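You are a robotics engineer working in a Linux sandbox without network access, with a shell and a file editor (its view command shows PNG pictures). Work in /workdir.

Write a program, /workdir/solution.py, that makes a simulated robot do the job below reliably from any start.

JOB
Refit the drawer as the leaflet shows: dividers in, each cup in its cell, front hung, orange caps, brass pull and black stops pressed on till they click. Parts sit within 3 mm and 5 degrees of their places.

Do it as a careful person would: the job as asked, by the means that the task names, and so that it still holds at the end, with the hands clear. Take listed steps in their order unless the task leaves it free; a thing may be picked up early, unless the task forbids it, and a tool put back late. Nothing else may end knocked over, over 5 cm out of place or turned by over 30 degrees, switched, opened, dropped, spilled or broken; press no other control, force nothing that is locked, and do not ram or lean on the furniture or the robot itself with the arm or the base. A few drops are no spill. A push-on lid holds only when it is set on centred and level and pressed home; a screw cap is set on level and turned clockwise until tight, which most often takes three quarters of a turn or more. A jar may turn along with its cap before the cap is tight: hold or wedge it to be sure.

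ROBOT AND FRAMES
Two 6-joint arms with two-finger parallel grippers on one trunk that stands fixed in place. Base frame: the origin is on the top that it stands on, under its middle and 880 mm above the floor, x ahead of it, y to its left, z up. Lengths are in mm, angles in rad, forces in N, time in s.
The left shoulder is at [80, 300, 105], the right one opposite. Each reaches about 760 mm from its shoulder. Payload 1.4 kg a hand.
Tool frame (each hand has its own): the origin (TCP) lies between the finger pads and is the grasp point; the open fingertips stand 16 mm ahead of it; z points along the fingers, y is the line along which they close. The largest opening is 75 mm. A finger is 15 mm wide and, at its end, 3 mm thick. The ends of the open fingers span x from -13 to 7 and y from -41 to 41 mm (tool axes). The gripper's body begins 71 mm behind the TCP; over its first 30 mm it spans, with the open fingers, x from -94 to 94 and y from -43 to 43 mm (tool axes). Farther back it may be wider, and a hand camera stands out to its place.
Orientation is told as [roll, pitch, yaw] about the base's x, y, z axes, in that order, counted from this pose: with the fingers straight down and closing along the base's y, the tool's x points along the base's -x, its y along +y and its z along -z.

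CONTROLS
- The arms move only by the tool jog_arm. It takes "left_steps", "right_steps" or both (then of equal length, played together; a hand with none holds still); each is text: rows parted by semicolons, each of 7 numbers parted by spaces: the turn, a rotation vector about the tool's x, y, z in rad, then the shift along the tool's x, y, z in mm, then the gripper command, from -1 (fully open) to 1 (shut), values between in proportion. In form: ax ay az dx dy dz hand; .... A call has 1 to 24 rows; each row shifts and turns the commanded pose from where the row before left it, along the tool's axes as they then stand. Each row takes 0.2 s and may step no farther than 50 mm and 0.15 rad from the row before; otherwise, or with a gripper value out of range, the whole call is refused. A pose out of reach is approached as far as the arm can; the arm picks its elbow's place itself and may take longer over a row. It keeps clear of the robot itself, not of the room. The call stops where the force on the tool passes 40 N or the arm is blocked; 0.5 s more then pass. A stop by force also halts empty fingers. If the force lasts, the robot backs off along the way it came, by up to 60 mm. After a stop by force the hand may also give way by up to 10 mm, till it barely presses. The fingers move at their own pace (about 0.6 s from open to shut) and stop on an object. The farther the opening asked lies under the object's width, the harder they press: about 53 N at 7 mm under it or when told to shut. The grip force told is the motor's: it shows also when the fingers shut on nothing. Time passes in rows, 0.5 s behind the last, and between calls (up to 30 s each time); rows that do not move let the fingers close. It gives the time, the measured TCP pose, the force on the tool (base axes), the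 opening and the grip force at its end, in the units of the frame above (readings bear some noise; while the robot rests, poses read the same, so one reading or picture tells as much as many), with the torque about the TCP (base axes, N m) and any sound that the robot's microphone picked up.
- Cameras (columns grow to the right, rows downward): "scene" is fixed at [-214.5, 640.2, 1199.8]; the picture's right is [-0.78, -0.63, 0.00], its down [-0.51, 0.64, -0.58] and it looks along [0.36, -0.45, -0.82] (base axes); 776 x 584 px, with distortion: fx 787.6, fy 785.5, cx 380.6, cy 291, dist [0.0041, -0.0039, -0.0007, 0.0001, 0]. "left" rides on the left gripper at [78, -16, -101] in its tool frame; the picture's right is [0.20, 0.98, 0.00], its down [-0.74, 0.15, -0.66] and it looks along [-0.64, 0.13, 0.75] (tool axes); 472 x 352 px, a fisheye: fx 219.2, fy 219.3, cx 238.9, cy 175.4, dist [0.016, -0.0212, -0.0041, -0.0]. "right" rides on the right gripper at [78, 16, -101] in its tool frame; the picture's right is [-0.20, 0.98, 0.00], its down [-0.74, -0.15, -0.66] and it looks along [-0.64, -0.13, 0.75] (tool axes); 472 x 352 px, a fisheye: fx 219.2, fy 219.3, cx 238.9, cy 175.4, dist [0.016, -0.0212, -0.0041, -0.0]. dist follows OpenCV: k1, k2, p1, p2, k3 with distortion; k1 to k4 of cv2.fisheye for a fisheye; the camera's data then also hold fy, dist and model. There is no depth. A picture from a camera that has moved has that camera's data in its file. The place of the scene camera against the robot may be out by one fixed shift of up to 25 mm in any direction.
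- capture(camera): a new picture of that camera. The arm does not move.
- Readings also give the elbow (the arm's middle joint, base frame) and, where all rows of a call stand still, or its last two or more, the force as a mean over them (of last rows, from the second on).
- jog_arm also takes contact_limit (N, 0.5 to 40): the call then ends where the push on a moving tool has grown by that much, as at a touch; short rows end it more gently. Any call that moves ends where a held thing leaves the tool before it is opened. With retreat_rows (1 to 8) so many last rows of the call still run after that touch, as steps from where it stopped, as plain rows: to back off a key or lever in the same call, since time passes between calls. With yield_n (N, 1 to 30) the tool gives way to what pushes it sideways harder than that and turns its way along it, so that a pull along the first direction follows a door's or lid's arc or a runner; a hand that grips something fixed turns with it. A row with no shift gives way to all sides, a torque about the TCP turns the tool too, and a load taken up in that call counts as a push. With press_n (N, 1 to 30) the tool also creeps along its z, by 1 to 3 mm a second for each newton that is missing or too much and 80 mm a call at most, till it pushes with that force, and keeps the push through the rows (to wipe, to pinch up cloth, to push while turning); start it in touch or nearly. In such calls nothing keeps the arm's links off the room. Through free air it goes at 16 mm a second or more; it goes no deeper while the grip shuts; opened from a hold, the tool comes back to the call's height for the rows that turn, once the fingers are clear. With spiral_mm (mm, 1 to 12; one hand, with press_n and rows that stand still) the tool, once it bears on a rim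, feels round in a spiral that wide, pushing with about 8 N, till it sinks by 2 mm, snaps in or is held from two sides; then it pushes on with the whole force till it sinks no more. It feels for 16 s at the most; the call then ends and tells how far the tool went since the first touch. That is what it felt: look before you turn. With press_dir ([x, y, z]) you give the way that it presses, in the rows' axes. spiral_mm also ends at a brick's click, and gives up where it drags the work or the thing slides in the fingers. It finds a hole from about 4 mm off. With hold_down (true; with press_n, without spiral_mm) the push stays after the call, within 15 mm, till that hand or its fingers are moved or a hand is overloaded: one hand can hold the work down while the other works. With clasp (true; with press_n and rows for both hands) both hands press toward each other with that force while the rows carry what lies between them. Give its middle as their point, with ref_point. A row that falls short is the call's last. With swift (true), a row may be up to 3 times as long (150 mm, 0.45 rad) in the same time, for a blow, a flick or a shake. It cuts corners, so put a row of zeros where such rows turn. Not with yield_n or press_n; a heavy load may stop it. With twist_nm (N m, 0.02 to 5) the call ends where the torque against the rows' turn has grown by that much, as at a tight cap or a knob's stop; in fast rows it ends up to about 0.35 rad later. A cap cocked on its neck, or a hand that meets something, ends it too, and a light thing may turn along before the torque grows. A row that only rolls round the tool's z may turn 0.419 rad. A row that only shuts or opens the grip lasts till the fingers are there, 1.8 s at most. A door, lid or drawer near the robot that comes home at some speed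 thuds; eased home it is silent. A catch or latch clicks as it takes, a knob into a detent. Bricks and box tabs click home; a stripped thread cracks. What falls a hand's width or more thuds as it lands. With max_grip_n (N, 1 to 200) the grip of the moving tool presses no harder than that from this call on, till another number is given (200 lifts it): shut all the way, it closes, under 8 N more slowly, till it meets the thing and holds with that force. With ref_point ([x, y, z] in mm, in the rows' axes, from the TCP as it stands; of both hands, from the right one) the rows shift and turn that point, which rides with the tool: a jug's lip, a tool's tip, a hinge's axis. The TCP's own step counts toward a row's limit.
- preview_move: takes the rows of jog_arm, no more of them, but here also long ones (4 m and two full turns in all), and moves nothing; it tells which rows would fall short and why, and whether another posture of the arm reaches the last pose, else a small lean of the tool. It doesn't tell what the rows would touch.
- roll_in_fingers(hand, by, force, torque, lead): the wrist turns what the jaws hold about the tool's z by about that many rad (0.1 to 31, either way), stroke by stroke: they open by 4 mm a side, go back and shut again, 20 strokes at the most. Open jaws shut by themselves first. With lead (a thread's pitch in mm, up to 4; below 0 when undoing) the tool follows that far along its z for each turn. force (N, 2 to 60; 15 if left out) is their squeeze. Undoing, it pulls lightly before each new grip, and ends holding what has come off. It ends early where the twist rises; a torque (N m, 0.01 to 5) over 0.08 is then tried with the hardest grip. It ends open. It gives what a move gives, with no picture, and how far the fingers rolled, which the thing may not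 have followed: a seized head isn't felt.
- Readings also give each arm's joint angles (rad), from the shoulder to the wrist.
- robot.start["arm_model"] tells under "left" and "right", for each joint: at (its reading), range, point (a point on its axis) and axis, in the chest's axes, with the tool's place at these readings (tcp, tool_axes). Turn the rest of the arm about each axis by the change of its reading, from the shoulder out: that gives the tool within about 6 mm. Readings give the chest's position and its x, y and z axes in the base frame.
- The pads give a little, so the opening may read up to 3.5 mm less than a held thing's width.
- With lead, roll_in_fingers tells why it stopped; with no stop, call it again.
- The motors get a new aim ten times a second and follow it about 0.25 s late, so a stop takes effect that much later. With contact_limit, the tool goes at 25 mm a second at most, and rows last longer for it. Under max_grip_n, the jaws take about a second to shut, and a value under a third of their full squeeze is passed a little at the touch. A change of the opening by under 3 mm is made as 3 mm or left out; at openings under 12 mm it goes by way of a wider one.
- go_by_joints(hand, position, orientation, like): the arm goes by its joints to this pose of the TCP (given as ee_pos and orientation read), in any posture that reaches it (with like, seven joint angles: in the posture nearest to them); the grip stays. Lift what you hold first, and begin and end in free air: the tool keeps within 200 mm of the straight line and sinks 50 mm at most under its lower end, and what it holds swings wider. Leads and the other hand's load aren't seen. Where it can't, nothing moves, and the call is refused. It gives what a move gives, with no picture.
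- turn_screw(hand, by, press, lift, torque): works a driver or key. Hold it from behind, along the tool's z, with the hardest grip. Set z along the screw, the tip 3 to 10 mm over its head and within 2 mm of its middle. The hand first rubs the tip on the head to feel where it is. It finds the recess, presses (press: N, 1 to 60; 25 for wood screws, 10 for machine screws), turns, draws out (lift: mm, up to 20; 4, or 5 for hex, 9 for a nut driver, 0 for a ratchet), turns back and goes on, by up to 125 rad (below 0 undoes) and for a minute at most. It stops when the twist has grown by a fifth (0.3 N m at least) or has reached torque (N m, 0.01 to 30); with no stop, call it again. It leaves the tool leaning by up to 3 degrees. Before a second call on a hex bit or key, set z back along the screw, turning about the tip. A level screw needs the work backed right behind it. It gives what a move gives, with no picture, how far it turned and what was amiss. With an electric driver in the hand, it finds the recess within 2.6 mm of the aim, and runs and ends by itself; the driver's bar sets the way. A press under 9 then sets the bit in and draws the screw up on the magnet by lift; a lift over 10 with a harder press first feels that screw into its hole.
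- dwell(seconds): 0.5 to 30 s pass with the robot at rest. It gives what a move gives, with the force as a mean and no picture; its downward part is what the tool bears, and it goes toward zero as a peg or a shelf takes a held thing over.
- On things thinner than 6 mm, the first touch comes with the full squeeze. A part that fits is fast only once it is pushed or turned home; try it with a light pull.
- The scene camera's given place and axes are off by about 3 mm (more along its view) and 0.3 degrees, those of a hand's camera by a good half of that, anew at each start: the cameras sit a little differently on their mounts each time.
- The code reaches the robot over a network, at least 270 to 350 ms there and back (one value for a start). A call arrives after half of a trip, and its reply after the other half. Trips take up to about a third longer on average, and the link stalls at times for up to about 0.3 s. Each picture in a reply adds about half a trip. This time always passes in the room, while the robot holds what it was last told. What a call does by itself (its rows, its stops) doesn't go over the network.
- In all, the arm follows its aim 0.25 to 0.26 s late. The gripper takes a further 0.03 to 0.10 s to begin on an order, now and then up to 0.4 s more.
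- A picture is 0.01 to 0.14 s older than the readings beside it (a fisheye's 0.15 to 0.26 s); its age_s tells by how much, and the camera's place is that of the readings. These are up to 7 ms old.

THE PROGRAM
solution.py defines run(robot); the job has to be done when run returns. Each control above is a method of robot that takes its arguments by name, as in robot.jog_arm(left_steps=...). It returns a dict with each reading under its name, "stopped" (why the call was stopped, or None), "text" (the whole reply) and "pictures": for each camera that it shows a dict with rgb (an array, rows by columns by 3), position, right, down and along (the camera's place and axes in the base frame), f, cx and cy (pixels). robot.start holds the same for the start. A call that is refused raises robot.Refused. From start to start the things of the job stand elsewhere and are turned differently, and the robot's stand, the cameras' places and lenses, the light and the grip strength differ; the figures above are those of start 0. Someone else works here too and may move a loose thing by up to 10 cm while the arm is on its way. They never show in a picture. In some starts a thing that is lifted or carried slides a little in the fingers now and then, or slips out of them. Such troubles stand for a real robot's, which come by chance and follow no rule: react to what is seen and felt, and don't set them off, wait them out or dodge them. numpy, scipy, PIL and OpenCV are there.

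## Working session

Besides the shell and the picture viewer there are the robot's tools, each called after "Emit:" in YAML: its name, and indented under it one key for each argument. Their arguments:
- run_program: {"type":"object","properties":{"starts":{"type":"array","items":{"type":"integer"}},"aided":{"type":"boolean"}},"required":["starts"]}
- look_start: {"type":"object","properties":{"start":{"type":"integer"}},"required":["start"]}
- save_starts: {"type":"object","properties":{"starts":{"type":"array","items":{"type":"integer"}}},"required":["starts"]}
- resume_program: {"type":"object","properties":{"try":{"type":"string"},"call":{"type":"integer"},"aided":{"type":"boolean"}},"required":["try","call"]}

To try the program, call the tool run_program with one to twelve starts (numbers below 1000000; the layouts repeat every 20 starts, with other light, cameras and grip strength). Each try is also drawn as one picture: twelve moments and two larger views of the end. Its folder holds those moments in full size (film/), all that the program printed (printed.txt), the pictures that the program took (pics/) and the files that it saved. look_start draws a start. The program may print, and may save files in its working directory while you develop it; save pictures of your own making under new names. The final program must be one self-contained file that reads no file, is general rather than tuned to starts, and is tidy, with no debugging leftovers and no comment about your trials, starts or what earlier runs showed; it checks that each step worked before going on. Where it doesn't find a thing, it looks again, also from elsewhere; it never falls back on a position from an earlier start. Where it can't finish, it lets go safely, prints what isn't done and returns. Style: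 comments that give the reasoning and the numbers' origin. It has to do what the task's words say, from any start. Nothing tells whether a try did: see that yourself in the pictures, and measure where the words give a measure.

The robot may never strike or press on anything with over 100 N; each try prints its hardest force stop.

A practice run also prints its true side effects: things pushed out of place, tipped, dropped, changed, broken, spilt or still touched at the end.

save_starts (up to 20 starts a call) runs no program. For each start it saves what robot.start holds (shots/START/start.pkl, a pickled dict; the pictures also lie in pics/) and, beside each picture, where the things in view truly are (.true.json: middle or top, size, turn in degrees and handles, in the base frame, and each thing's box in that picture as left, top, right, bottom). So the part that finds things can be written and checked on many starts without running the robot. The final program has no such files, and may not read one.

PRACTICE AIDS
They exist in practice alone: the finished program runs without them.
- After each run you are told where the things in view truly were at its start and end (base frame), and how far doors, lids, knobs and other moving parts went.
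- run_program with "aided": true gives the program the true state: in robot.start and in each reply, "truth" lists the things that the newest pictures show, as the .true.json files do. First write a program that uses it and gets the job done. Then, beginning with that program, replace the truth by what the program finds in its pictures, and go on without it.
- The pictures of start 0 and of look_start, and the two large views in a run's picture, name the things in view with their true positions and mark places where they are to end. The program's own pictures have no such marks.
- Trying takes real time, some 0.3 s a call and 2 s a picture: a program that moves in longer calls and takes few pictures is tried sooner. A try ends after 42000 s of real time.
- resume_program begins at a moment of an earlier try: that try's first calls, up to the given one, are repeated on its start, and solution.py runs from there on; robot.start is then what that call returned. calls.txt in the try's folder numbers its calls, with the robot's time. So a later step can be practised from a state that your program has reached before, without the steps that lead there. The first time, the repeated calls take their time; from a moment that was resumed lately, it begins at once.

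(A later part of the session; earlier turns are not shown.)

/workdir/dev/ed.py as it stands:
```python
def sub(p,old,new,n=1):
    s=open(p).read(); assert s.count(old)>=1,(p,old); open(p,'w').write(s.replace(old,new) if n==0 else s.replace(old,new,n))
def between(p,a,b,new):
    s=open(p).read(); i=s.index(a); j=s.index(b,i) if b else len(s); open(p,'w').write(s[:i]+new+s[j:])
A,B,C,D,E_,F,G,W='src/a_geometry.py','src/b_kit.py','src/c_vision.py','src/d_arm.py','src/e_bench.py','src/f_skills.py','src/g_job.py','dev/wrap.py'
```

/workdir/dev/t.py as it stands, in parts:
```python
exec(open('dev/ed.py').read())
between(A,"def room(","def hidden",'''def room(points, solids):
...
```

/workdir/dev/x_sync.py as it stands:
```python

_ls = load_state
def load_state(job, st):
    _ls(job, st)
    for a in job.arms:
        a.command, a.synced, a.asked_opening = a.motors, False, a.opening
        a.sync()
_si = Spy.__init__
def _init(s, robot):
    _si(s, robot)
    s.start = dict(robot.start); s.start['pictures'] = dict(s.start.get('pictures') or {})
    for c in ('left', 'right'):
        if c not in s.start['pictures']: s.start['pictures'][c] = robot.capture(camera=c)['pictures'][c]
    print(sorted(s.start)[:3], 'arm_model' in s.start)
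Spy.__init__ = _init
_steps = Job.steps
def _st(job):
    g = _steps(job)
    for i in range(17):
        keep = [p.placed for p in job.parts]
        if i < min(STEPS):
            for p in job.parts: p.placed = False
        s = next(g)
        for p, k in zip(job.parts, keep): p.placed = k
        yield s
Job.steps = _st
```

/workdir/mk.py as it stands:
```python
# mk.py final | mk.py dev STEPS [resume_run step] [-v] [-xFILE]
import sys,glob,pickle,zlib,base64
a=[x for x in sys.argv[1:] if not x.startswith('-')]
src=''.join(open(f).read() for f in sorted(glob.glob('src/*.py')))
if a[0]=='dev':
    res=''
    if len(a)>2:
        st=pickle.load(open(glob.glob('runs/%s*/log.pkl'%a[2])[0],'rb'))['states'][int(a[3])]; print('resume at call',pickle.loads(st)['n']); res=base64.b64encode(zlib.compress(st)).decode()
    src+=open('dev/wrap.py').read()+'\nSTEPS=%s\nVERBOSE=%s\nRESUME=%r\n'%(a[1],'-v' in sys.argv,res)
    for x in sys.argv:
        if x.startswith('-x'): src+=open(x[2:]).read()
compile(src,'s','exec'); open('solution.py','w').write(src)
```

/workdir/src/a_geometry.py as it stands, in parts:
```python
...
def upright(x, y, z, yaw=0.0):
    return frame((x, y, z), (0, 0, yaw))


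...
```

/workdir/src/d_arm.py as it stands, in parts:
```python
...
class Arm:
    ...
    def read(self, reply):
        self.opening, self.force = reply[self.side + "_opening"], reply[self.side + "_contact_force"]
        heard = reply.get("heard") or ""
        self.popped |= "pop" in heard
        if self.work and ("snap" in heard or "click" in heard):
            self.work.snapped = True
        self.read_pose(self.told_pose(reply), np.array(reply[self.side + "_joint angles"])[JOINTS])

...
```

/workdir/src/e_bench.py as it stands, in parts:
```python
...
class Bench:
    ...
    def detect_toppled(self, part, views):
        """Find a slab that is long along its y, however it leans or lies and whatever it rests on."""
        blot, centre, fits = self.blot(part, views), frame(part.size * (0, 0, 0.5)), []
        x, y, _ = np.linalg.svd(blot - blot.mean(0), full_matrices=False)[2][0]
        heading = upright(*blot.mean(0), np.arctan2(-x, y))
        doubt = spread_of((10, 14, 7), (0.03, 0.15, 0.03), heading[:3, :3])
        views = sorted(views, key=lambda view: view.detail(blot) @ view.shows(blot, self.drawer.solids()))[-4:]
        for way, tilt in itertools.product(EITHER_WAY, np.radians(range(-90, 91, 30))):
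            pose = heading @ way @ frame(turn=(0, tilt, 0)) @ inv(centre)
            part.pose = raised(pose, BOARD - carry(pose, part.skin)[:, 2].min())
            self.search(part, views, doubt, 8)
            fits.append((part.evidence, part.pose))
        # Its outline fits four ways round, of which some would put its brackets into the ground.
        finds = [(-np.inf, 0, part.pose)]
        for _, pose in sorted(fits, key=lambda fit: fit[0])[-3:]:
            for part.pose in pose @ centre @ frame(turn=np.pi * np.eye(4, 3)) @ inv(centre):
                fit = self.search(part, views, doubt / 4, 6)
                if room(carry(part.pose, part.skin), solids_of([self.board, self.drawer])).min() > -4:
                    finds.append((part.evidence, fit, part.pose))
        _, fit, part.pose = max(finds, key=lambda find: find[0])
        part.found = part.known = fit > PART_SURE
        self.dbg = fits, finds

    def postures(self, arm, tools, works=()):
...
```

```bash
cd /workdir; cat dev/wrap.py; ls runs | tail -15; ls runs/040_start144; tail -30 runs/040_start144/out.txt | cut -c1-170; sed -n 530,560p runs/040_start144/calls.txt | cut -c1-120
```

```text
# ======================================================== development only
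import pickle, time, traceback, functools, base64, zlib
np.set_printoptions(precision=2, suppress=True, linewidth=200)
LOG = []; DEV = dict(n=0, clock=0.0, job=None, depth=0)
OUT = open('out.txt', 'w')
def say(*a): print('[%d %.0fs]' % (DEV['n'], DEV['clock']) + ' ' * DEV['depth'], *a, file=OUT, flush=True)
class Spy:
    def __init__(s, robot): s.r = robot; s.start = robot.start; s.Refused = robot.Refused
    def __getattr__(s, name):
        f = getattr(s.r, name)
        def g(**kw):
            DEV['n'] += 1
            try: r = f(**kw)
            except s.r.Refused as e: say('REFUSED', name, e); raise
            DEV['clock'] = r.get('clock', DEV['clock'])
            extra = [l for l in r['text'].split('\n') if not l.startswith(('clock', 'left_', 'right_', 'chest', 'left joints', 'right joints', 'truth', 'every row', 'stops so far'))]
            if name not in ('capture', 'preview_move') and (extra or r.get('stopped')): say('  <%s>' % name, r.get('stopped'), ' | '.join(extra)[:400])
            if name == 'capture':
                DEV['pic'] = r['pictures'][kw['camera']]; DEV['truth'] = r.get('truth')
            LOG.append(dict(k=name, n=DEV['n'], kw={k: v for k, v in kw.items() if 'steps' not in k}, side=[k for k in kw if 'steps' in k], r={k: v for k, v in r.items() if k not in ('pictures', 'text')}))
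            return r
        return g
def snapshot(job):
    return dict(parts=[(p.pose.copy(), p.known, p.found, p.placed) for p in job.parts], hands=[(a.hand.pose.copy(), a.hand_opening) for a in (job.left, job.right)], nfixed=len(job.fixed))
def hook(cls, name, after=None, before=None):
    if not hasattr(cls, name): return
    f = getattr(cls, name)
    @functools.wraps(f)
    def g(self, *a, **k):
        pre = before(self, *a, **k) if before else None
        DEV['depth'] += 1
        try: out = f(self, *a, **k)
        finally: DEV['depth'] -= 1
        if after: after(self, out, pre, *a, **k)
        return out
    setattr(cls, name, g)
MM = np.array([1, 1, 1, 1e3, 1e3, 1e3])
def showp(T): return '%s %s' % (np.round(T[:3, 3] + (297, 0, 0), 1), np.round(np.degrees(Rotation.from_matrix(T[:3, :3]).as_euler('xyz')), 1))
def a_locate(s, out, pre, *a): DEV.setdefault('fits', []).append(round(float(out[0]), 2)); DEV['info'] = out[2]
def a_look(s, view, pre, arm):
    say('look', arm.side[0], DEV['fits'][:3], len(DEV['fits']), 'innov', gap(pre, view.pose) * MM); DEV['fits'] = []
    view.n = DEV['n']
    LOG.append(dict(k='look', n=DEV['n'], side=arm.side, pose=view.pose.copy(), info=DEV['info'], located=view.located, angles=arm.angles, motors=arm.motors, command=arm.command, state=arm.state.copy(), load=arm.load and arm.load.name, world=snapshot(s),
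                    pic={k: v for k, v in DEV['pic'].items() if k != 'rgb'}, png=cv2.imencode('.jpg', DEV['pic']['rgb'], [1, 97, cv2.IMWRITE_JPEG_SAMPLING_FACTOR, cv2.IMWRITE_JPEG_SAMPLING_FACTOR_444])[1]))
def a_measure(s, fit, pre, part, views, spread, word='measure'):
    if DEV.get('quiet'): return
    say(word, part.name, len(views), 'fit %.2f' % fit, 'moved', gap(pre, part.pose) * MM, 'at', showp(part.pose))
    LOG.append(dict(k='measure', n=DEV['n'], part=s.parts.index(part), before=pre, after=part.pose.copy(), spread=spread, views=[v.n for v in views], fit=fit, world=snapshot(s)))
def a_follow(s, out, pre, path, speed, settle=3, push=0, free=True):
    LOG.append(dict(k='follow', n=DEV['n'], side=s.side, q0=pre[0], c0=pre[1], aim=np.array(path[-1]), q1=s.angles, m1=s.motors, c1=s.command, speed=speed, settle=settle, free=free, load=s.load and s.load.name))
    if VERBOSE or not free: say('follow', s.side[0], 'push %g' % np.max(push), 'err', np.round((s.angles - path[-1]) * 1e3).astype(int), 'xyz', np.round(gap(s.tool(path[-1]), s.tool()) * MM, 1), 'z %.1f' % (s.load or s.hand).pose[2, 3], 'Fz %.0f' % s.force[2])
hook(Bench, 'locate', a_locate); hook(Bench, 'look', a_look, lambda s, arm: arm.camera())
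hook(Bench, 'measure', a_measure, lambda s, part, *a: part.pose.copy())
hook(Arm, 'follow', a_follow, lambda s, *a, **k: (s.angles, s.command))
hook(Arm, 'set_opening', lambda s, o, p, w, **k: say('opening', s.side[0], w, '->', s.opening))
hook(Bench, 'route', lambda s, o, p, arm, goal: say('route', arm.side[0], 'to', showp(arm.tool(goal) @ DOWN), 'ok' if o is not None else 'NONE'))
hook(Fitter, 'choose_move', lambda s, o, p, part, *a: say('grip', o[0].side, part.name, 'pick', showp(part.pose @ o[1].taking @ DOWN), 'w', o[1].width, 'place', showp(o[2] @ o[1].pose @ DOWN), 'final' if o[3] else 'RELAY'))
hook(Bench, 'detect', lambda s, o, p, tw, *v: say('DETECT', tw[0].name, *[showp(t.pose) if t.found else None for t in tw]), lambda s, *a: DEV.update(quiet=True))
hook(Bench, 'detect', lambda *a: DEV.update(quiet=False))
hook(Bench, 'detect_toppled', lambda s, o, p, t, *v: (DEV.update(quiet=False), say('DETECT toppled', t.found, showp(t.pose))), lambda s, *a: DEV.update(quiet=True))
def b_search(s, part, *a, **k): q = DEV.get('quiet'); DEV['quiet'] = True; return q, part.pose.copy()
def a_search(s, fit, pre, part, views, spread, *a):
    DEV['quiet'] = pre[0]; a_measure(s, fit, pre[1], part, views, spread, 'search')
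hook(Bench, 'search', a_search, b_search)
hook(Job, 'read_plan', lambda s, *a: say('PLAN', {k: tuple(v.tolist()) for k, v in s.plan.items()}))
hook(Job, 'find', None, lambda s, p: say('FIND', p.name))
hook(Bench, 'headroom', lambda s, o, p, arm, tool, least: o > least and say('headroom', least, '->', o))
hook(Fitter, 'note', None, lambda s, e: say('SETBACK', e))
hook(Fitter, 'lower', lambda s, o, p, arm, goal, *a, **k: say('SINK', o, 'offset', offset(arm.load, goal).mean(0), offset(arm.load, goal)[:, 2]))
hook(Fitter, 'seated', lambda s, o, p, part, goal: say('CHECK', 'yes' if o else 'NOT'))
for _n in ('insert', 'pick', 'align', 'release', 'stir', 'press', 'find', 'set_down'): hook(Fitter, _n, None, (lambda n: lambda s, *a, **k: say(n.upper(), *[x.name for x in a if isinstance(x, Part)]))(_n))
ARM_KEYS = ('state', 'spread', 'motors', 'play', 'leads', 'lead_spread', 'tie', 'ties', 'command', 'synced', 'asked_opening', 'seen_at', 'home', 'mount', 'rest', 'points', 'axes', 'screws', 'rest_tool', 'limits')
def save_state(job): return dict(arms=[{k: getattr(a, k) for k in ARM_KEYS} for a in (job.left, job.right)], parts=[(p.pose, p.known, p.found, p.placed, p.holders.pose if p.holders in job.fixed else None) for p in job.parts], plan=getattr(job, 'plan', None), n=DEV['n'])
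def load_state(job, st):
    for a, d in zip((job.left, job.right), st['arms']):
        a.__dict__.update(d); a.hand_opening = None; a.read(job.left.robot.start)
    for p, d in zip(job.parts, st['parts']):
        p.pose, p.known, p.found, p.placed, h = d
        if h is not None: p.holders.pose = h; job.fixed.append(p.holders)
    job.plan = st['plan']
    DEV['n'] = st['n']
def run(robot):
    t0 = time.time(); states = {}
    try:
        job = DEV['job'] = Job(Spy(robot)); LOG.append(dict(k='start', n=0, r=robot.start))
        if RESUME: load_state(job, pickle.loads(zlib.decompress(base64.b64decode(RESUME))))
        for i, step in enumerate(job.steps()):
            if i not in STEPS: continue
            states[i] = pickle.dumps(save_state(job)); say('=== STEP', i, 'real %.0f' % (time.time() - t0)); job.persist(*step)
            states[i + 1] = pickle.dumps(save_state(job))
        if i in STEPS: job.finish()
    except Exception:
        say(traceback.format_exc()); print('step', i, traceback.format_exc().strip().split('\n')[-1][:200])
    say('END real %.0f' % (time.time() - t0))
    pickle.dump(dict(log=LOG, states=states), open('log.pkl', 'wb'))
037_start122
038_start122
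039_start122
040_start134
040_start135
040_start136
040_start137
040_start138
040_start139
040_start140
040_start141
040_start142
040_start143
040_start144
040_start145
calls.txt
film
film.png
log.pkl
out.txt
pics
printed.txt
solution.py
[981 2041s]  route l to [236.2 196.8 167.6] [  0.   -6.9 -43.2] ok
[983 2045s]  look l [0.4] 1 innov [-0.98  0.55  0.36 -0.65 -3.55 -3.48]
[984 2045s]  route l to [176.4 259.2 162. ] [  0.  -18.  -33.3] ok
[986 2049s]  look l [0.4] 1 innov [-0.08  0.14 -0.16 -1.02 -1.58 -0.03]
[987 2049s]  route l to [183.4 206.9 145.7] [  0.   -7.1 -53.9] ok
[989 2054s]  look l [0.38] 1 innov [-0.47 -0.04 -0.13  0.71  2.41  3.14]
[990 2054s]  route l to [247.9 211.4 161.3] [  0.   -6.3 -55.6] ok
[992 2058s]  look l [0.41] 1 innov [-0.14  0.11  0.4   0.58 -1.67 -2.13]
[993 2058s]  route l to [290.5 299.8 159.3] [-0.3 -6.  -0. ] ok
[995 2064s]  opening r 0 -> 0.0
[996 2064s]  route r to [ 134.3 -104.5  174.2] [  0.  -14.3  24.2] ok
[998 2068s]  look r [0.45] 1 innov [-0.17  0.43 -0.01  2.54  1.5  -0.66]
[999 2068s]  route r to [127.2 -93.4 154.8] [ 0.  -6.5 11.8] ok
[1001 2072s]  look r [0.46] 1 innov [ 0.21 -0.02  0.09 -1.91 -0.47 -0.18]
[1002 2072s]  route r to [189.7 -53.1 154. ] [-0.  -5.  -3.9] ok
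[1004 2079s]  look r [0.52] 1 innov [ 0.26 -0.24 -0.24 -1.06  0.3   1.49]
[1005 2079s]  route r to [ 122.2 -125.3  178.1] [  0.  -17.9  27.4] ok
[1007 2085s]  look r [0.43] 1 innov [-0.52 -0.34 -0.12 -0.51  3.73  3.01]
[1008 2085s]  route r to [ 293.3 -299.9  159.8] [ 0.2 -5.7  0.2] ok
[1009 2090s]   DETECT front None
[1009 2090s] SETBACK the front cannot be found
[1009 2090s] Traceback (most recent call last):
  File "solution.py", line 2191, in run
    states[i] = pickle.dumps(save_state(job)); say('=== STEP', i, 'real %.0f' % (time.time() - t0)); job.persist(*step)
                                                                                                     ~~~~~~~~~~~^^^^^^^
  File "solution.py", line 1966, in persist
    raise Setback("one step failed %d times" % ATTEMPTS)
<run_path>.Setback: one step failed 12 times

[1009 2090s] END real 5198
530 1071.7 s preview_move
531 1075.4 s jog_arm
532 1084.6 s preview_move
533 1086.3 s jog_arm
534 1086.7 s preview_move
535 1089.2 s jog_arm
536 1092.3 s jog_arm
537 1092.7 s capture
538 1097.8 s jog_arm
539 1098.9 s jog_arm
540 1101.0 s jog_arm
541 1103.9 s jog_arm
542 1106.1 s preview_move
543 1111.8 s jog_arm
544 1114.5 s jog_arm
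545 1115.0 s preview_move
546 1116.1 s go_by_joints
547 1121.0 s jog_arm
548 1122.5 s jog_arm
549 1123.2 s preview_move
550 1125.4 s jog_arm
551 1125.8 s capture
552 1126.8 s preview_move
553 1129.0 s jog_arm
554 1129.3 s capture
555 1130.4 s preview_move
556 1132.7 s jog_arm
557 1133.0 s capture
558 1133.7 s preview_move
559 1136.1 s jog_arm
560 1150.1 s jog_arm
```

```bash
cd /workdir; grep -n "STEP 11" runs/040_start144/out.txt; awk '/STEP 11/{f=1} f' runs/040_start144/out.txt | head -48 | cut -c1-190; cat src/d_arm.py
```

```text
504:[527 1066s] === STEP 11 real 3388
[527 1066s] === STEP 11 real 3388
[528 1066s] route l to [290.4 300.3 160. ] [-0.3 -5.9  0. ] ok
[530 1071s] route r to [ 292.9 -300.6  159.5] [-0.  -5.5  0.2] ok
[532 1075s] grip right front pick [ 340.2 -411.5   94.3] [ 0.1 -8.8 -0.1] w 18 place [ 307.9 -370.8   94. ] [   0.    -8.6 -102.9] RELAY
[532 1075s] PICK front
[533 1086s]  opening r 38 -> 37.7
[534 1086s]  route r to [ 340.2 -411.5  143.4] [ 0.1 -8.8 -0.1] ok
[537 1092s]  look r [0.38] 1 innov [ 0.4  -0.62 -0.31 -2.72 -3.75  1.82]
[537 1092s]  search front 1 fit 0.57 moved [ 0.06  0.3  -0.09 -0.31 -0.13  1.8 ] at [ 340.6 -411.1   16.2] [-0.2 -0.1 90. ]
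[540 1101s]  opening r 0 -> 17.7
[541 1104s] SET_DOWN
[542 1104s]  route r to [ 307.9 -370.6  136.6] [  -0.    -8.5 -102.9] ok
[543 1112s]     <jog_arm> stopped in row 24 (right hand): the held thing left the tool; the commanded pose is now the measured one stopped in row 24 (right hand): the held thing left the too
[543 1112s] SETBACK the right arm stopped: stopped in row 24 (right hand): the held thing left the tool; the commanded pose is now the measured one
[545 1114s] route r to [ 293.7 -300.8  159.7] [-0.  -5.6  0.3] ok
[547 1121s] FIND front
[548 1122s]  opening r 0 -> 0.0
[549 1122s]  route r to [ 264.4 -246.8  187.3] [ -0.  -11.8   8.2] ok
[551 1125s]  look r [0.48] 1 innov [-0.62  0.59  0.32  0.67  2.61 -4.45]
[552 1125s]  route r to [ 248.7 -213.2  155.3] [-0.  -2.7 21.6] ok
[554 1129s]  look r [0.47] 1 innov [ 0.    0.12 -0.54 -0.72 -0.39  1.46]
[555 1129s]  route r to [ 248.2 -279.3  181.6] [ -0.  -17.4  19.5] ok
[557 1133s]  look r [0.46] 1 innov [-0.02 -0.25 -0.05 -1.66 -1.35  0.81]
[558 1133s]  route r to [ 293.6 -300.8  159.9] [-0.1 -5.7  0.2] ok
[559 1136s]   DETECT front None
[560 1150s]  opening l 0 -> 0.0
[561 1150s]  route l to [147.6 159.1 154.9] [  0.   -4.5 -43.3] ok
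[563 1154s]  look l [0.43] 1 innov [-0.75 -0.07 -0.79  0.07  0.57  2.05]
[564 1154s]  route l to [167.9 164.3 146.8] [ -0.   -4.6 -36. ] ok
[566 1158s]  look l [0.4] 1 innov [-0.07 -0.19 -0.36  2.38  1.24  1.78]
[567 1158s]  route l to [173.6 183.3 155.6] [  0.   -4.7 -34.4] ok
[569 1161s]  look l [0.4] 1 innov [-0.19  0.38  0.03  0.96 -0.34 -1.8 ]
[570 1161s]  route l to [167.5 189.8 175.3] [  0.  -17.7 -34. ] ok
[572 1165s]  look l [0.39] 1 innov [ 0.05 -0.33 -0.08 -2.77 -0.75  2.35]
[573 1165s]  route l to [290.8 300.2 159.4] [-0.3 -5.9  0.1] ok
[575 1170s]  opening r 0 -> 0.0
[576 1170s]  route r to [ 177.9 -129.6  150.6] [ 0.  -3.4 35.8] ok
[578 1174s]  look r [0.46] 1 innov [-0.92  0.55  0.38  1.55  5.44 -1.05]
[579 1174s]  route r to [ 136.1 -100.4  155.2] [ 0.  -9.3 23.5] ok
[581 1178s]  look r [0.46] 1 innov [ 0.46  0.19 -0.5  -0.53 -3.68 -0.55]
[582 1178s]  route r to [ 118.  -149.9  180.3] [ -0.  -21.2  27.2] ok
[584 1182s]  look r [0.42] 1 innov [-0.34 -0.66 -0.15 -0.46  2.49  3.63]
[585 1182s]  route r to [115.  -96.9 159.8] [ -0.  -11.3  39.7] ok
[587 1186s]  look r [0.45] 1 innov [ 0.14  0.33  0.11 -0.48 -1.57  4.4 ]
[588 1186s]  route r to [ 293.4 -300.2  160. ] [ 0.1 -5.7  0.4] ok
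[589 1191s]   DETECT front None
[589 1191s] SETBACK the front cannot be found
[589 1191s] FIND front

# ---------------------------------------------------------------- arms

JOINTS = [0, 1, 3, 4, 5, 6]     # the readings' third angle is always zero
ROW_TIME = 0.2

# Per joint, from the shoulder out.
STIFFNESS = np.array([85, 85, 85, 10, 10, 10]) * 1e3        # N mm per rad of command error
FRICTION = np.array([6, 17, 15, 12, 11, 10]) * 1e-3         # rad of command error before it moves
PLAY = np.array([2.9, 0.8, 0.5, 1.7, 1.7, 2.3]) * 1e-3      # rad that the link trails the motor
DELAY = np.array([0.08, 0.08, 0.08, 0.2, 0.2, 0.2])         # s that it trails a moving command
RUN_UP = np.array([14, 0, 0, 0, -24, 24]) * 1e-3            # rad, for joints that a descent leaves still

# What the pictures teach about an arm, and how far each figure may be out at first: the base's
# shift and turn against the kit, the joints' zeros, their sag per 100 mm of the hand's lever,
# the camera's seat, and an error of each joint that holds only near the present posture.
ZERO, SAG, SEAT, NEAR = (slice(i, i + 6) for i in range(6, 30, 6))
DOUBT = np.array([30, 30, 8, 0.02, 0.02, 0.08] + [0.01, 0.02, 0.02, 0.045, 0.045, 0.045]
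                 + [1e-4, 0.004, 0.004, 0.015, 0.015, 0.005] + [1.5, 1.5, 2, 0.003, 0.003, 0.003]
                 + [0.0015, 0.0015, 0.0015, 0.0025, 0.0025, 0.0025])
VIEW_NOISE = spread_of([0.15] * 3, [0.001] * 3)     # what the edge model itself is out by


class Arm:
    """One arm. Its angles are the motors' readings, less the play."""

    def __init__(self, robot, side):
        self.robot, self.side, self.sign = robot, side, 1 if side == "left" else -1
        start, model = robot.start, robot.start["arm_model"][side]
        chest = np.array(start["chest position"])
        self.rest = np.array(model["at"])[JOINTS]
        self.limits = np.array(model["range"])[JOINTS].T
        self.points = np.array(model["point"])[JOINTS] + chest
        self.axes = unit(np.array(model["axis"])[JOINTS])
        self.screws = np.zeros((6, 4, 4))
        self.screws[:, :3, :3] = np.cross(np.eye(3), self.axes[:, None])
        self.screws[:, :3, 3] = np.cross(self.points, self.axes)
        self.rest_tool = frame(model["tcp"] + chest, turn_of(np.array(model["tool_axes"]).T))
        self.lens = Lens(start["pictures"][side])
        self.mount = inv(self.told_pose(start)) @ camera_pose(start["pictures"][side])
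        self.state, self.spread = np.zeros(30), np.diag(DOUBT ** 2)
        self.state[0] = -300        # first guess: the drawer is amid the space that both hands reach
        self.motors, self.play = np.array(start[side + "_joint angles"])[JOINTS], np.zeros(6)
        # Per joint, how far the command must lead: a part for either way, and one that changes
        # sign with the way. Their spread is in units of one move's scatter.
        self.leads = np.stack([np.zeros(6), FRICTION + PLAY], 1)
        self.lead_spread = np.tile(np.diag([2.0, 0.7]), (6, 1, 1))
        self.tie, self.ties, self.settled = self.mount, 0, False
        self.popped = False                 # a push fit was heard to come loose
        self.work = self.load = None        # the part that it last touched, and the one that it holds
        self.in_hand = self.grip = self.hand_opening = None
        self.forearm = Thing("forearm")
        self.forearm.block((-40, 300), (-45, 45), (-45, 70), spacing=60)
        self.pedestal = Thing("pedestal")
        self.pedestal.block((-50, 50), (-50, 50), (0, 150), spacing=60)
        x, y, _ = -self.points[0]           # the robot's mast, between the two pedestals
        self.pedestal.block((x - 60, x + 50), (y - 50, y + 50), (0, 600), spacing=60)
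        self.read(start)
        self.command, self.synced, self.asked_opening = self.motors, False, self.opening
        self.seen_at = self.home = self.angles

    # -- kinematics

    def chain(self, angles):
        """The model's tool pose and Jacobian in the robot's frame, and the joints' places."""
        change = (angles - self.rest)[..., None, None]
        steps = (np.eye(4) + np.sin(change) * self.screws
                 + (1 - np.cos(change)) * (self.screws @ self.screws))
        links = [steps[..., 0, :, :]]
        for joint in range(1, 6):
            links.append(links[-1] @ steps[..., joint, :, :])
        tool, links = links[-1] @ self.rest_tool, np.stack(links, -3)
        axes = (links[..., :3, :3] @ self.axes[..., None])[..., 0]
        places = carry(links, self.points[:, None])[..., 0, :]
        slopes = np.concatenate([np.cross(axes, tool[..., None, :3, 3] - places), axes], -1)
        return tool, np.swapaxes(slopes, -1, -2), places

    def model(self, angles):
        return self.chain(angles)[0]

    def tool(self, angles=None, state=None):
        """Where the tool truly is, in the kit's frame, by what the pictures have taught."""
        angles = self.angles if angles is None else angles
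        state = self.state if state is None else state
        levers = (self.chain(angles)[1][..., 2, :] - self.chain(self.rest)[1][2]) / 100
        true = angles + state[..., ZERO] + state[..., SAG] * levers + state[..., NEAR]
        return self.base(state) @ self.model(true)

    @staticmethod
    def base(state):
        return frame(turn=state[..., 3:6]) @ frame(state[..., :3])

    def seat(self, state=None):
        seat = (self.state if state is None else state)[..., SEAT]
        return self.mount @ frame(seat[..., :3], seat[..., 3:])

    def camera(self, state=None):
        return self.tool(state=state) @ self.seat(state)

    def slopes(self, angles):
        """The Jacobian in the kit's axes."""
        return np.kron(np.eye(2), self.base(self.state)[:3, :3]) @ self.chain(angles + self.state[ZERO])[1]

    def solve(self, pose, guess=None):
        """Angles that put the tool at pose; not a number where there are none."""
        if guess is None:
            # Turn the resting posture toward the pose, and its last joint to the pose's yaw.
            local = inv(self.base(self.state)) @ pose
            offset = carry(local, np.array([[-44.0, 0, -180]]))[..., 0, :] - self.points[0]
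            bearing = np.arctan2(offset[..., 1], offset[..., 0])
            yaw = np.arctan2(-local[..., 0, 1], local[..., 1, 1])
            guess = np.broadcast_to(self.rest, bearing.shape + (6,)).copy()
            guess[..., 0] = bearing * self.axes[0, 2]
            guess[..., 5] = (yaw - bearing + np.pi) % (2 * np.pi) - np.pi
        angles = np.broadcast_to(guess, pose.shape[:-2] + (6,)).copy()
        for _ in range(16):
            error = gap(self.tool(angles), pose)[..., None]
            step = np.linalg.solve(self.slopes(angles) + 1e-9 * np.eye(6), error)[..., 0]
            size = np.abs(step).max(-1, keepdims=True)
            angles += step * np.minimum(1, 0.4 / (size + 1e-12))
            if size.max() < 2e-5:
                break
        return np.where(size < 1e-3, angles, np.nan)

    def margin(self, angles):
        """How far the nearest joint is from its limit; -1 where there are no angles."""
        free = np.minimum(angles - self.limits[0], self.limits[1] - angles).min(-1)
        return np.nan_to_num(free, nan=-1.0)

    def elbow_room(self, angles):
        """Roughly, the mm that hand, camera and load have to spare from the own base and upper arm."""
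        tool, _, places = self.chain(angles)
        points, radii = np.array([(0, 0, -100), self.mount[:3, 3]]), [115, 70]
        if self.load:
            ends = carry(self.in_hand, self.load.skin[::10])
            points, radii = np.vstack([points, ends]), radii + [60] * len(ends)
        points, spare = carry(tool, points), []
        for low, high in ((places[..., 0, :] * (1, 1, 0), places[..., 1, :]),
                          (places[..., 1, :], places[..., 2, :])):
            bone, offset = (high - low)[..., None, :], points - low[..., None, :]
            share = ((offset * bone).sum(-1) / (bone ** 2).sum(-1)).clip(0, 1)
            spare.append((norm(offset - share[..., None] * bone, axis=-1) - radii).min(-1))
        return np.minimum(*spare)

    # -- learning from pictures

    def camera_slopes(self):
        return gap(self.camera(), self.camera(self.state + 1e-5 * np.eye(30))).T / 1e-5

    def camera_spread(self):
        """Let the near errors fade with the way gone, and tell how unsure the camera's pose is."""
        keep = np.ones(30)
        keep[NEAR] = np.exp(-norm(self.angles - self.seen_at) / 0.6 - 0.03)
        self.state, self.seen_at = self.state * keep, self.angles
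        self.spread = self.spread * np.outer(keep, keep) + np.diag(DOUBT ** 2 * (1 - keep ** 2))
        slopes = self.camera_slopes()
        return slopes @ self.spread @ slopes.T + VIEW_NOISE

    def learn(self, camera, information):
        """A Kalman step, given the camera's likeliest pose after a picture."""
        before = self.state
        for _ in range(3):
            slopes = self.camera_slopes()
            spread = slopes @ self.spread @ slopes.T + VIEW_NOISE
            gain = self.spread @ slopes.T @ inv(spread)
            self.state = before + gain @ (gap(self.camera(), camera) + slopes @ (self.state - before))
        self.spread = self.spread - gain @ (spread - inv(inv(spread) + information)) @ gain.T
        self.update_bodies()

    def learn_seat(self):
        """The pads hold a part in their middle. Where it seems to be off, the camera's seat is."""
        slopes = np.zeros(30)
        slopes[SEAT][:3] = self.mount[1, :3]
        pull = self.spread @ slopes
        gain = pull / (slopes @ pull + 0.6 ** 2)        # one picture tells it to about 0.6 mm
        self.state = self.state - gain * (self.in_hand @ self.grip.pose)[1, 3]
        self.spread = self.spread - np.outer(gain, pull)
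        self.in_hand = inv(self.tool()) @ self.load.pose
        self.update_bodies()

    # -- readings

    def told_pose(self, reply):
        turn = Rotation.from_euler("xyz", reply[self.side + "_orientation"]).as_rotvec()
        return frame(reply[self.side + "_ee_pos"], turn) @ DOWN

    def read(self, reply):
        self.opening, self.force = reply[self.side + "_opening"], reply[self.side + "_contact_force"]
        heard = reply.get("heard") or ""
        self.popped |= "pop" in heard
        if self.work and ("snap" in heard or "click" in heard):
            self.work.snapped = True
        self.read_pose(self.told_pose(reply), np.array(reply[self.side + "_joint angles"])[JOINTS])

    def read_pose(self, told, motors):
        """Take the motors' angles from the told pose, which is steadier than their own readings."""
        for _ in range(3):
            tool, slopes, _ = self.chain(motors)
            motors = motors + np.linalg.solve(slopes, gap(tool, told))
        self.play = np.clip(self.play + motors - self.motors, -PLAY, PLAY)
        self.motors, self.angles = motors, motors - self.play
        self.update_bodies()

    def update_bodies(self):
        opening = round(self.opening)
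        if opening != self.hand_opening:
            self.hand_opening, self.hand = opening, self.shape(opening)
            self.mask = self.lens.mask(make_hand(opening), self.mount)
        self.hand.pose = self.tool()
        elbow, wrist = carry(self.base(self.state), self.chain(self.angles)[2][2:4])
        x, y, z = wrist - elbow
        self.forearm.pose = upright(*elbow, np.arctan2(y, x)) @ frame(turn=(0, -np.arctan2(z, np.hypot(x, y)), 0))
        self.pedestal.pose = self.base(self.state) @ frame(self.points[0] * (1, 1, 0))
        if self.load:
            self.load.pose = self.hand.pose @ self.in_hand

    def bodies(self):
        return [self.hand, self.forearm, self.pedestal]

    def skin(self):
        """Points on the hand and its load, in the tool's frame."""
        return np.vstack([self.hand.skin, carry(self.in_hand, self.load.skin)]) if self.load else self.hand.skin

    def shape(self, opening):
        """The gripper with its camera, a 20 mm cube on a stick."""
        hand = make_hand(opening)
        x, y, z = self.mount[:3, 3]
        hand.block((x - 13, x + 15), (y - 13, y + 13), (z + 9, z - 19), spacing=30)
        return hand

    def snap(self):
        """A picture. Its camera's place is the newest reading, by way of their mean tie at rest."""
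        picture = self.robot.capture(camera=self.side)["pictures"][self.side]
        camera = camera_pose(picture)
        if self.settled:
            self.ties += 1
            step = gap(self.tie, inv(self.model(self.motors)) @ camera) / self.ties
            self.tie = motion(step, self.tie[:3, 3]) @ self.tie
        self.read_pose(camera @ inv(self.tie), self.motors)
        self.settled = False
        return picture["rgb"]

    # -- moving

    def rows(self, commands):
        poses = self.model(np.vstack([self.command, commands]))
        steps = inv(poses[:-1]) @ poses[1:]
        grip = np.full((len(steps), 1), np.clip(1 - self.asked_opening / 37.5, -1, 1))
        table = np.hstack([turn_of(steps[:, :3, :3]), steps[:, :3, 3], grip])
        return {self.side + "_steps": "; ".join(" ".join("%.5f" % v for v in row) for row in table)}

    def can_follow(self, path, other=None, other_path=()):
        """Ask the robot, which knows best where it would meet itself. The other arm moves after."""
        path = path[::-1][::len(path) // 20 + 1][::-1]      # it takes 24 rows at most
        rows = self.rows(np.vstack([path] + [path[-1]] * len(other_path)))
        if len(other_path):
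            rows.update(other.rows(np.vstack([other.command] * len(path) + [other_path])))
        try:
            return "fall short" not in self.robot.preview_move(**rows)["text"]
        except self.robot.Refused:
            return False

    def can_take(self, poses):
        """Whether the robot would go by its joints to the first tool pose, and on to the others."""
        stations = self.solve(poses)
        return self.margin(stations).min() > 0 and self.can_follow(
            np.vstack([np.linspace(self.angles, stations[0], 10)[1:], stations[1:]]))

    def send(self, commands, **options):
        """Command these motor angles, one set a row."""
        ends = np.vstack([self.command, np.clip(commands, *(self.limits + [[0.002], [-0.002]]))])
        steps = gap(self.model(ends[:-1]), self.model(ends[1:]))
        rows = np.maximum(norm(steps[:, :3], axis=1) / 46, norm(steps[:, 3:], axis=1) / 0.14)
        commands = np.vstack([np.linspace(a, b, int(n) + 2)[1:]         # a row's limits: 50, 0.15
                              for a, b, n in zip(ends, ends[1:], rows)])
        for first in range(0, len(commands), 24):
            chunk = commands[first:first + 24]
            try:
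                reply = self.robot.jog_arm(**self.rows(chunk), **options)
            except self.robot.Refused as refusal:
                raise Setback("a move was refused: %s" % refusal)
            self.command, self.settled = chunk[-1], False
            self.read(reply)
            if reply["stopped"] or "short" in reply["text"]:
                self.command, self.synced = self.motors, False
                raise Setback("the %s arm stopped: %s" % (self.side, reply["stopped"] or "no reach"))

    def sync(self):
        """In free air: set the command outright, since rows only tell changes of it."""
        pose = self.model(self.motors)
        turn = Rotation.from_matrix((pose @ DOWN)[:3, :3]).as_euler("xyz")
        try:
            reply = self.robot.go_by_joints(hand=self.side, position=pose[:3, 3].tolist(),
                                            orientation=turn.tolist(),
                                            like=np.insert(self.motors, 2, 0).tolist())
        except self.robot.Refused:
            return
        self.command, self.synced = self.motors, True
        self.read(reply)

    def bearing(self, angles, force):
        """The command's lead that makes the soft joints push with force (N, kit's axes)."""
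        return (np.swapaxes(self.slopes(angles)[..., :3, :], -1, -2) @ force[..., None])[..., 0] / STIFFNESS

    def follow(self, path, speed, settle=3, push=0.0, free=True):
        """Move along a path of angles, commanding ahead of friction and weight.

        speed (mm/s) and push (N, downward) hold for the whole path or for each of its points.
        The error left by a move through free air teaches how far ahead to command next time.
        """
        path = np.vstack([self.angles, path])
        # The way of the farthest point of the hand or of a divider, about 200 mm out.
        steps = gap(self.model(path[:-1]), self.model(path[1:]))
        ways = np.maximum(norm(steps[:, :3], axis=1), np.abs(np.diff(path, axis=0)).max(1) * 250)
        times = np.r_[0, np.cumsum(ways / speed + 1e-6)]
        # An even pace with soft ends; these last longer for a fast move.
        even = np.ones(int(np.ceil(times[-1] / ROW_TIME)))
        eased = np.r_[0, np.cumsum(np.convolve(even, np.ones(2 + 2 * (np.min(speed) > 50))))]
        eased *= times[-1] / eased[-1]
        aims = np.stack([np.interp(eased, times, column) for column in path.T], 1)
        pushes = np.interp(eased, times[1:], np.broadcast_to(push, len(ways))) - self.weight()
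        pace = np.vstack([aims[2:] - aims[:-2], np.zeros(6)]) / (2 * ROW_TIME)
        senses, sense, anchor, turned = [], np.zeros(6), aims[0].copy(), aims[0].copy()
        for aim in np.vstack([aims[2:], aims[-1]]):
            moving = (np.abs(aim - anchor) > 2e-3) | ((aim - anchor) * sense > 0)
            turned = np.where(moving & (np.sign(aim - anchor) != sense), anchor, turned)
            sense, anchor = np.where(moving, np.sign(aim - anchor), sense), np.where(moving, aim, anchor)
            senses.append(sense)
        commands = (aims[1:] + self.leads[:, 0] + np.array(senses) * self.leads[:, 1] + DELAY * pace
                    + self.bearing(aims[1:], pushes[1:, None] * (0, 0, -1)))
        self.send(np.vstack([commands] + [commands[-1]] * settle))
        # The readings miss a turn back within the call, which takes up the play anew.
        sense = np.where(np.abs(aims[-1] - turned) > 8e-3, sense, 0)
        self.play = np.where(sense != 0, sense * PLAY, self.play)
        self.read_pose(self.model(self.motors), self.motors)
        self.lead_spread[:, 0, 0] += (norm(path[-1] - path[0]) / 0.8) ** 2 + 0.06
        self.settled = settle >= 3
        # Lag and friction leave the hand about 10 mm off at most.
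        if free and norm(gap(self.model(aims[-1]), self.model(self.angles))[:3]) > 20:
            self.relax()
            self.synced = False
            raise Setback("the %s arm is held up" % self.side)
        if free and self.settled:
            basis = np.stack([np.abs(sense), sense], 1)
            pull = (self.lead_spread @ basis[..., None])[..., 0]
            gain = pull / ((pull * basis).sum(1, keepdims=True) + 1)
            self.leads += gain * np.clip(aims[-1] - self.angles, -0.025, 0.025)[:, None]
            self.lead_spread -= gain[:, :, None] * pull[:, None]

    def holds(self, part):
        """Whether the fingers stand as far apart as with this part between them."""
        return max(self.grip.width - part.give, 1) < self.opening < self.grip.width + 2

    def weight(self):
        return self.load.weight if self.load else 0.0

    def reach(self, poses):
        """The angles, near the present ones, for these tool poses."""
        path = self.solve(np.array(poses), self.angles)
        if self.margin(path).min() < 0:
            raise Setback("the %s arm cannot reach" % self.side)
        return path

    def slide(self, pose, speed, **options):
        """Go straight to a tool pose."""
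        self.follow(self.reach(straight(self.tool(), pose)), speed, **options)

    def approach(self, poses, speed=9, free=True):
        """Come down on the first tool pose, and go on through the others at speed.

        Small corrections are lost in the friction. So each joint takes a run-up, always from
        the same side, and trails its command as it did the time before.
        """
        onward = [pose for a, b in zip(poses, poses[1:]) for pose in straight(a, b)]
        path = self.reach([raised(poses[0], 8), poses[0]] + onward)
        path[0] += RUN_UP
        self.follow(path, np.r_[30, 16, [speed] * len(onward)], free=free)

    def lift(self, height):
        """Go straight up by height, slowly at first; where the arm ends, stop short of it."""
        heights = np.linspace(0, height, int(height / 8) + 2)[1:]
        path = self.solve(np.array([raised(self.tool(), h) for h in heights]), self.angles)
        usable = np.logical_and.accumulate(self.margin(path) > 0)
        if usable.any():
            self.follow(path[usable], np.where(heights < 22, 25, 70)[usable])

    def relax(self):
        """Put each command in the middle of its joint's friction, so that nothing presses."""
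        slack = self.angles + self.leads[:, 0] + self.bearing(self.angles, np.array([0, 0, self.weight()]))
        count = int(np.abs(slack - self.command).max() / 0.04) + 1
        self.send(np.linspace(self.command, slack, count + 1)[1:])

    def set_opening(self, opening, **options):
        self.asked_opening = opening
        self.send(np.array([self.command] * 3), **options)
```

```bash
cd /workdir; exec 2>&1; python3 - <<'E'
exec(open('dev/ed.py').read())
sub(E_, "        self.dbg = fits, finds\n", "")
E
cat > dev/x_lostfront.py <<'E'

_ls2 = load_state
def load_state(job, st):
    _ls2(job, st)
    job.front.found = job.front.known = False; job.front.fell = True
    job.front.pose = upright(15, -385, 60, 0.5)
E
python3 mk.py dev '(11,12,13,14,15,16)' 040_start144 11 -xdev/x_sync.py -xdev/x_lostfront.py
```

```text
resume at call 527
```

Emit:
resume_program:
  try: "040_start144"
  call: 547
  aided: true

```text
start 144: the program ran to its end; ended at 1656 s after 148 calls; force stops 0; side effects: none; picture: runs/041_start144/film.png
truly, at the start (base frame, mm): long divider middle [330.0, 408.0, 34.0], turned 0.0 degrees; long divider middle [330.0, 371.0, 34.0], turned 0.0 degrees; short divider middle [285.0, 334.0, 34.0], turned 0.0 degrees; short divider middle [285.0, 297.0, 34.0], turned 0.0 degrees; short divider middle [285.0, 260.0, 34.0], turned 0.0 degrees; short divider middle [285.0, 223.0, 34.0], turned 0.0 degrees; sage drawer front panel middle [340.0, -393.0, 62.0], turned 0.0 degrees; red insert cup middle [315.0, -309.0, 42.0], turned -90.0 degrees; blue insert cup middle [315.0, -227.0, 42.0], turned -90.0 degrees; yellow insert cup middle [407.0, -244.0, 42.0], turned -90.0 degrees; white insert cup middle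 [395.0, -315.0, 42.0], turned -99.0 degrees; brass edge pull middle [183.0, -292.0, 30.0], turned -90.0 degrees; locking cap middle [250.0, -213.0, 24.0], turned -90.0 degrees; rubber stop middle [250.0, -306.0, 23.0], turned -90.0 degrees; locking cap middle [250.0, -259.0, 24.0], turned -90.0 degrees; rubber stop middle [193.0, -213.0, 23.0], turned -90.0 degrees
truly, at the end (base frame, mm): long divider middle [263.0, 0.0, 48.0], turned -90.0 degrees; long divider middle [331.0, 0.0, 48.0], turned -90.0 degrees; short divider middle [296.0, 90.0, 48.0], turned 0.0 degrees; short divider middle [297.0, -30.0, 48.0], turned 0.0 degrees; short divider middle [297.0, -90.0, 48.0], turned 0.0 degrees; short divider middle [296.0, 30.0, 48.0], turned 0.0 degrees; sage drawer front panel middle [321.0, -370.0, 39.0], turned -31.0 degrees; red insert cup middle [298.0, 61.0, 56.0], turned -90.0 degrees; blue insert cup middle [365.0, 0.0, 56.0], turned -90.0 degrees; yellow insert cup middle [298.0, -60.0, 56.0], turned -90.0 degrees; white insert cup middle [229.0, 1.0, 56.0], turned -91.0 degrees; brass edge pull middle [185.0, -288.0, 30.0], turned -91.0 degrees; locking cap middle [250.0, -213.0, 24.0], turned -90.0 degrees; rubber stop middle [250.0, -306.0, 23.0], turned -90.0 degrees; locking cap middle [250.0, -259.0, 24.0], turned -90.0 degrees; rubber stop middle [193.0, -213.0, 23.0], turned -90.0 degrees
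['arm_model', 'chest axes', 'chest position'] True
Setback: no grip on the front can be reached.
Setback: no grip on the front can be reached.
Setback: no grip on the front can be reached.
Setback: no grip on the front can be reached.
Setback: no grip on the front can be reached.
Setback: no grip on the front can be reached.
Setback: no grip on the front can be reached.
Setback: no grip on the front can be reached.
Setback: no grip on the front can be reached.
Setback: no grip on the front can be reached.
Setback: no grip on the front can be reached.
Setback: no grip on the front can be reached.
step 11 <run_path>.Setback: one step failed 12 times
```

```bash
cd /workdir; head -40 runs/041_start144/out.txt | cut -c1-170; grep -c "DETECT toppled" runs/041_start144/out.txt; grep "DETECT toppled" runs/041_start144/out.txt | cut -c1-120; cat dev/t49.py
```

```text
[529 1125s] === STEP 11 real 6
[529 1125s] FIND front
[530 1126s]  opening r 0 -> 0.0
[531 1126s]  route r to [ 286.9 -257.4  147.9] [ 0.  -8.  14.8] ok
[533 1129s]  look r [0.49] 1 innov [ 0.54 -0.18 -0.15  0.54 -3.93  0.74]
[534 1129s]  route r to [ 245.9 -286.9  150.4] [  0.  -18.7  11.5] ok
[536 1134s]  look r [0.45] 1 innov [-0.23 -0.19 -0.13 -0.95 -0.93  1.05]
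[537 1134s]  route r to [ 235.6 -281.   153.1] [ -0.  -20.6  20.7] ok
[539 1138s]  look r [0.43] 1 innov [-0.38  0.41 -0.09  0.72  1.29 -0.27]
[540 1138s]  route r to [ 293.4 -300.9  159.6] [-0.  -5.6  0.1] ok
[541 1141s]   DETECT front None
[541 1141s]  DETECT toppled True [ 296.4 -411.6   37.9] [ 3.9 67.  62.9]
[541 1141s] SETBACK no grip on the front can be reached
[541 1141s] FIND front
[542 1173s]  opening r 0 -> 0.0
[543 1173s]  route r to [ 282.1 -247.   147.8] [ 0.  -3.1 15.9] ok
[545 1176s]  look r [0.46] 1 innov [ 0.59  0.38 -0.51 -0.45 -0.44  2.54]
[546 1176s]  route r to [ 235.8 -243.7  158.8] [ 0.  -5.8 31.6] ok
[548 1180s]  look r [0.45] 1 innov [-0.62  0.24  0.47  1.01  2.3   1.04]
[549 1180s]  route r to [ 282.4 -369.8  150.3] [ 0.  -4.6 53.1] ok
[551 1185s]  look r [0.34] 1 innov [ 0.74  0.59 -0.58 -2.25  0.45  3.14]
[552 1185s]  route r to [ 293.4 -300.4  158.7] [-0.1 -5.6  0.2] ok
[553 1189s]   DETECT front None
[553 1189s]  DETECT toppled True [ 296.3 -411.4   37.7] [ 3.6 66.8 62.6]
[553 1189s] SETBACK no grip on the front can be reached
[553 1189s] FIND front
[554 1221s]  opening r 0 -> 0.0
[555 1221s]  route r to [ 278.1 -303.   166. ] [  0.  -12.6   6.3] ok
[557 1224s]  look r [0.43] 1 innov [-0.12 -0.43  0.31  0.71 -2.98  0.82]
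[558 1224s]  route r to [ 264.7 -297.6  149.6] [ 0.  -3.6  7.4] ok
[560 1227s]  look r [0.42] 1 innov [ 0.29  0.75 -0.51 -0.72  4.48 -0.53]
[561 1227s]  route r to [ 276.4 -294.7  181.4] [  0.  -10.    8.1] ok
[563 1231s]  look r [0.44] 1 innov [-0.2  -0.2   0.06 -1.11  0.21  1.7 ]
[564 1231s]  route r to [ 293.2 -300.7  159.1] [-0.1 -5.6  0.2] ok
[565 1234s]   DETECT front None
[565 1234s]  DETECT toppled True [ 296.9 -411.7   37.6] [ 4.1 66.6 63.1]
[565 1234s] SETBACK no grip on the front can be reached
[565 1234s] FIND front
[566 1265s]  opening r 0 -> 0.0
[567 1265s]  route r to [ 227.5 -306.8  168.7] [ -0.  -14.7  26.3] ok
12
[541 1141s]  DETECT toppled True [ 296.4 -411.6   37.9] [ 3.9 67.  62.9]
[553 1189s]  DETECT toppled True [ 296.3 -411.4   37.7] [ 3.6 66.8 62.6]
[565 1234s]  DETECT toppled True [ 296.9 -411.7   37.6] [ 4.1 66.6 63.1]
[577 1281s]  DETECT toppled True [ 296.4 -411.4   37.7] [ 3.7 66.5 62.7]
[589 1328s]  DETECT toppled True [ 296.6 -411.5   37.6] [ 4.  66.6 63. ]
[601 1374s]  DETECT toppled True [ 296.3 -411.5   37.6] [ 3.8 66.6 62.7]
[613 1422s]  DETECT toppled True [ 296.3 -411.7   38.3] [ 4.  67.5 63.1]
[625 1470s]  DETECT toppled True [ 296.4 -411.5   37.7] [ 3.6 66.6 62.5]
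[637 1515s]  DETECT toppled True [ 295.9 -411.2   37.8] [ 3.7 66.4 62.6]
[649 1561s]  DETECT toppled True [ 296.1 -411.5   37.9] [ 3.6 66.8 62.6]
[661 1609s]  DETECT toppled True [ 296.5 -411.7   38.1] [ 4.  66.9 63.1]
[673 1656s]  DETECT toppled True [ 296.3 -411.7   37.9] [ 3.7 66.7 62.7]
exec(open('/workdir/dev/ld.py').read())
R=Run(sys.argv[1]); job=R.job; p=job.front; ims=[]
def tr(P): c=carry(P,np.array([[17.5,0,46]]))[0]; return '%s yaw %.1f tilt %.1f slope %.1f'%(np.round(c+(297,0,0),1),np.degrees(np.arctan2(P[1,1],P[0,1])),np.degrees(np.arctan2(-P[2,0],P[2,2])),np.degrees(P[2,1]))
for ab in sys.argv[2:]:
    a,b=map(int,ab.split('-')); ns=[n for n in R.looks if a<n<=b]; R.at(ns[-1])
    for x in job.arms: x.angles=x.home; x.update_bodies(); x.hand.pose=raised(x.hand.pose,900)
    V=[R.view(n) for n in ns]; t=time.time(); job.detect_toppled(p,V)
    print(ab,len(V),p.found,tr(p.pose),'%.0fs'%(time.time()-t),[int(f[0]) for f in job.dbg[0]],[(round(float(f[1]),2),int(f[0])) for f in job.dbg[1][1:]])
    ims.append(R.overlay(V[-1],[p],1))
sheet(ims,3)
```

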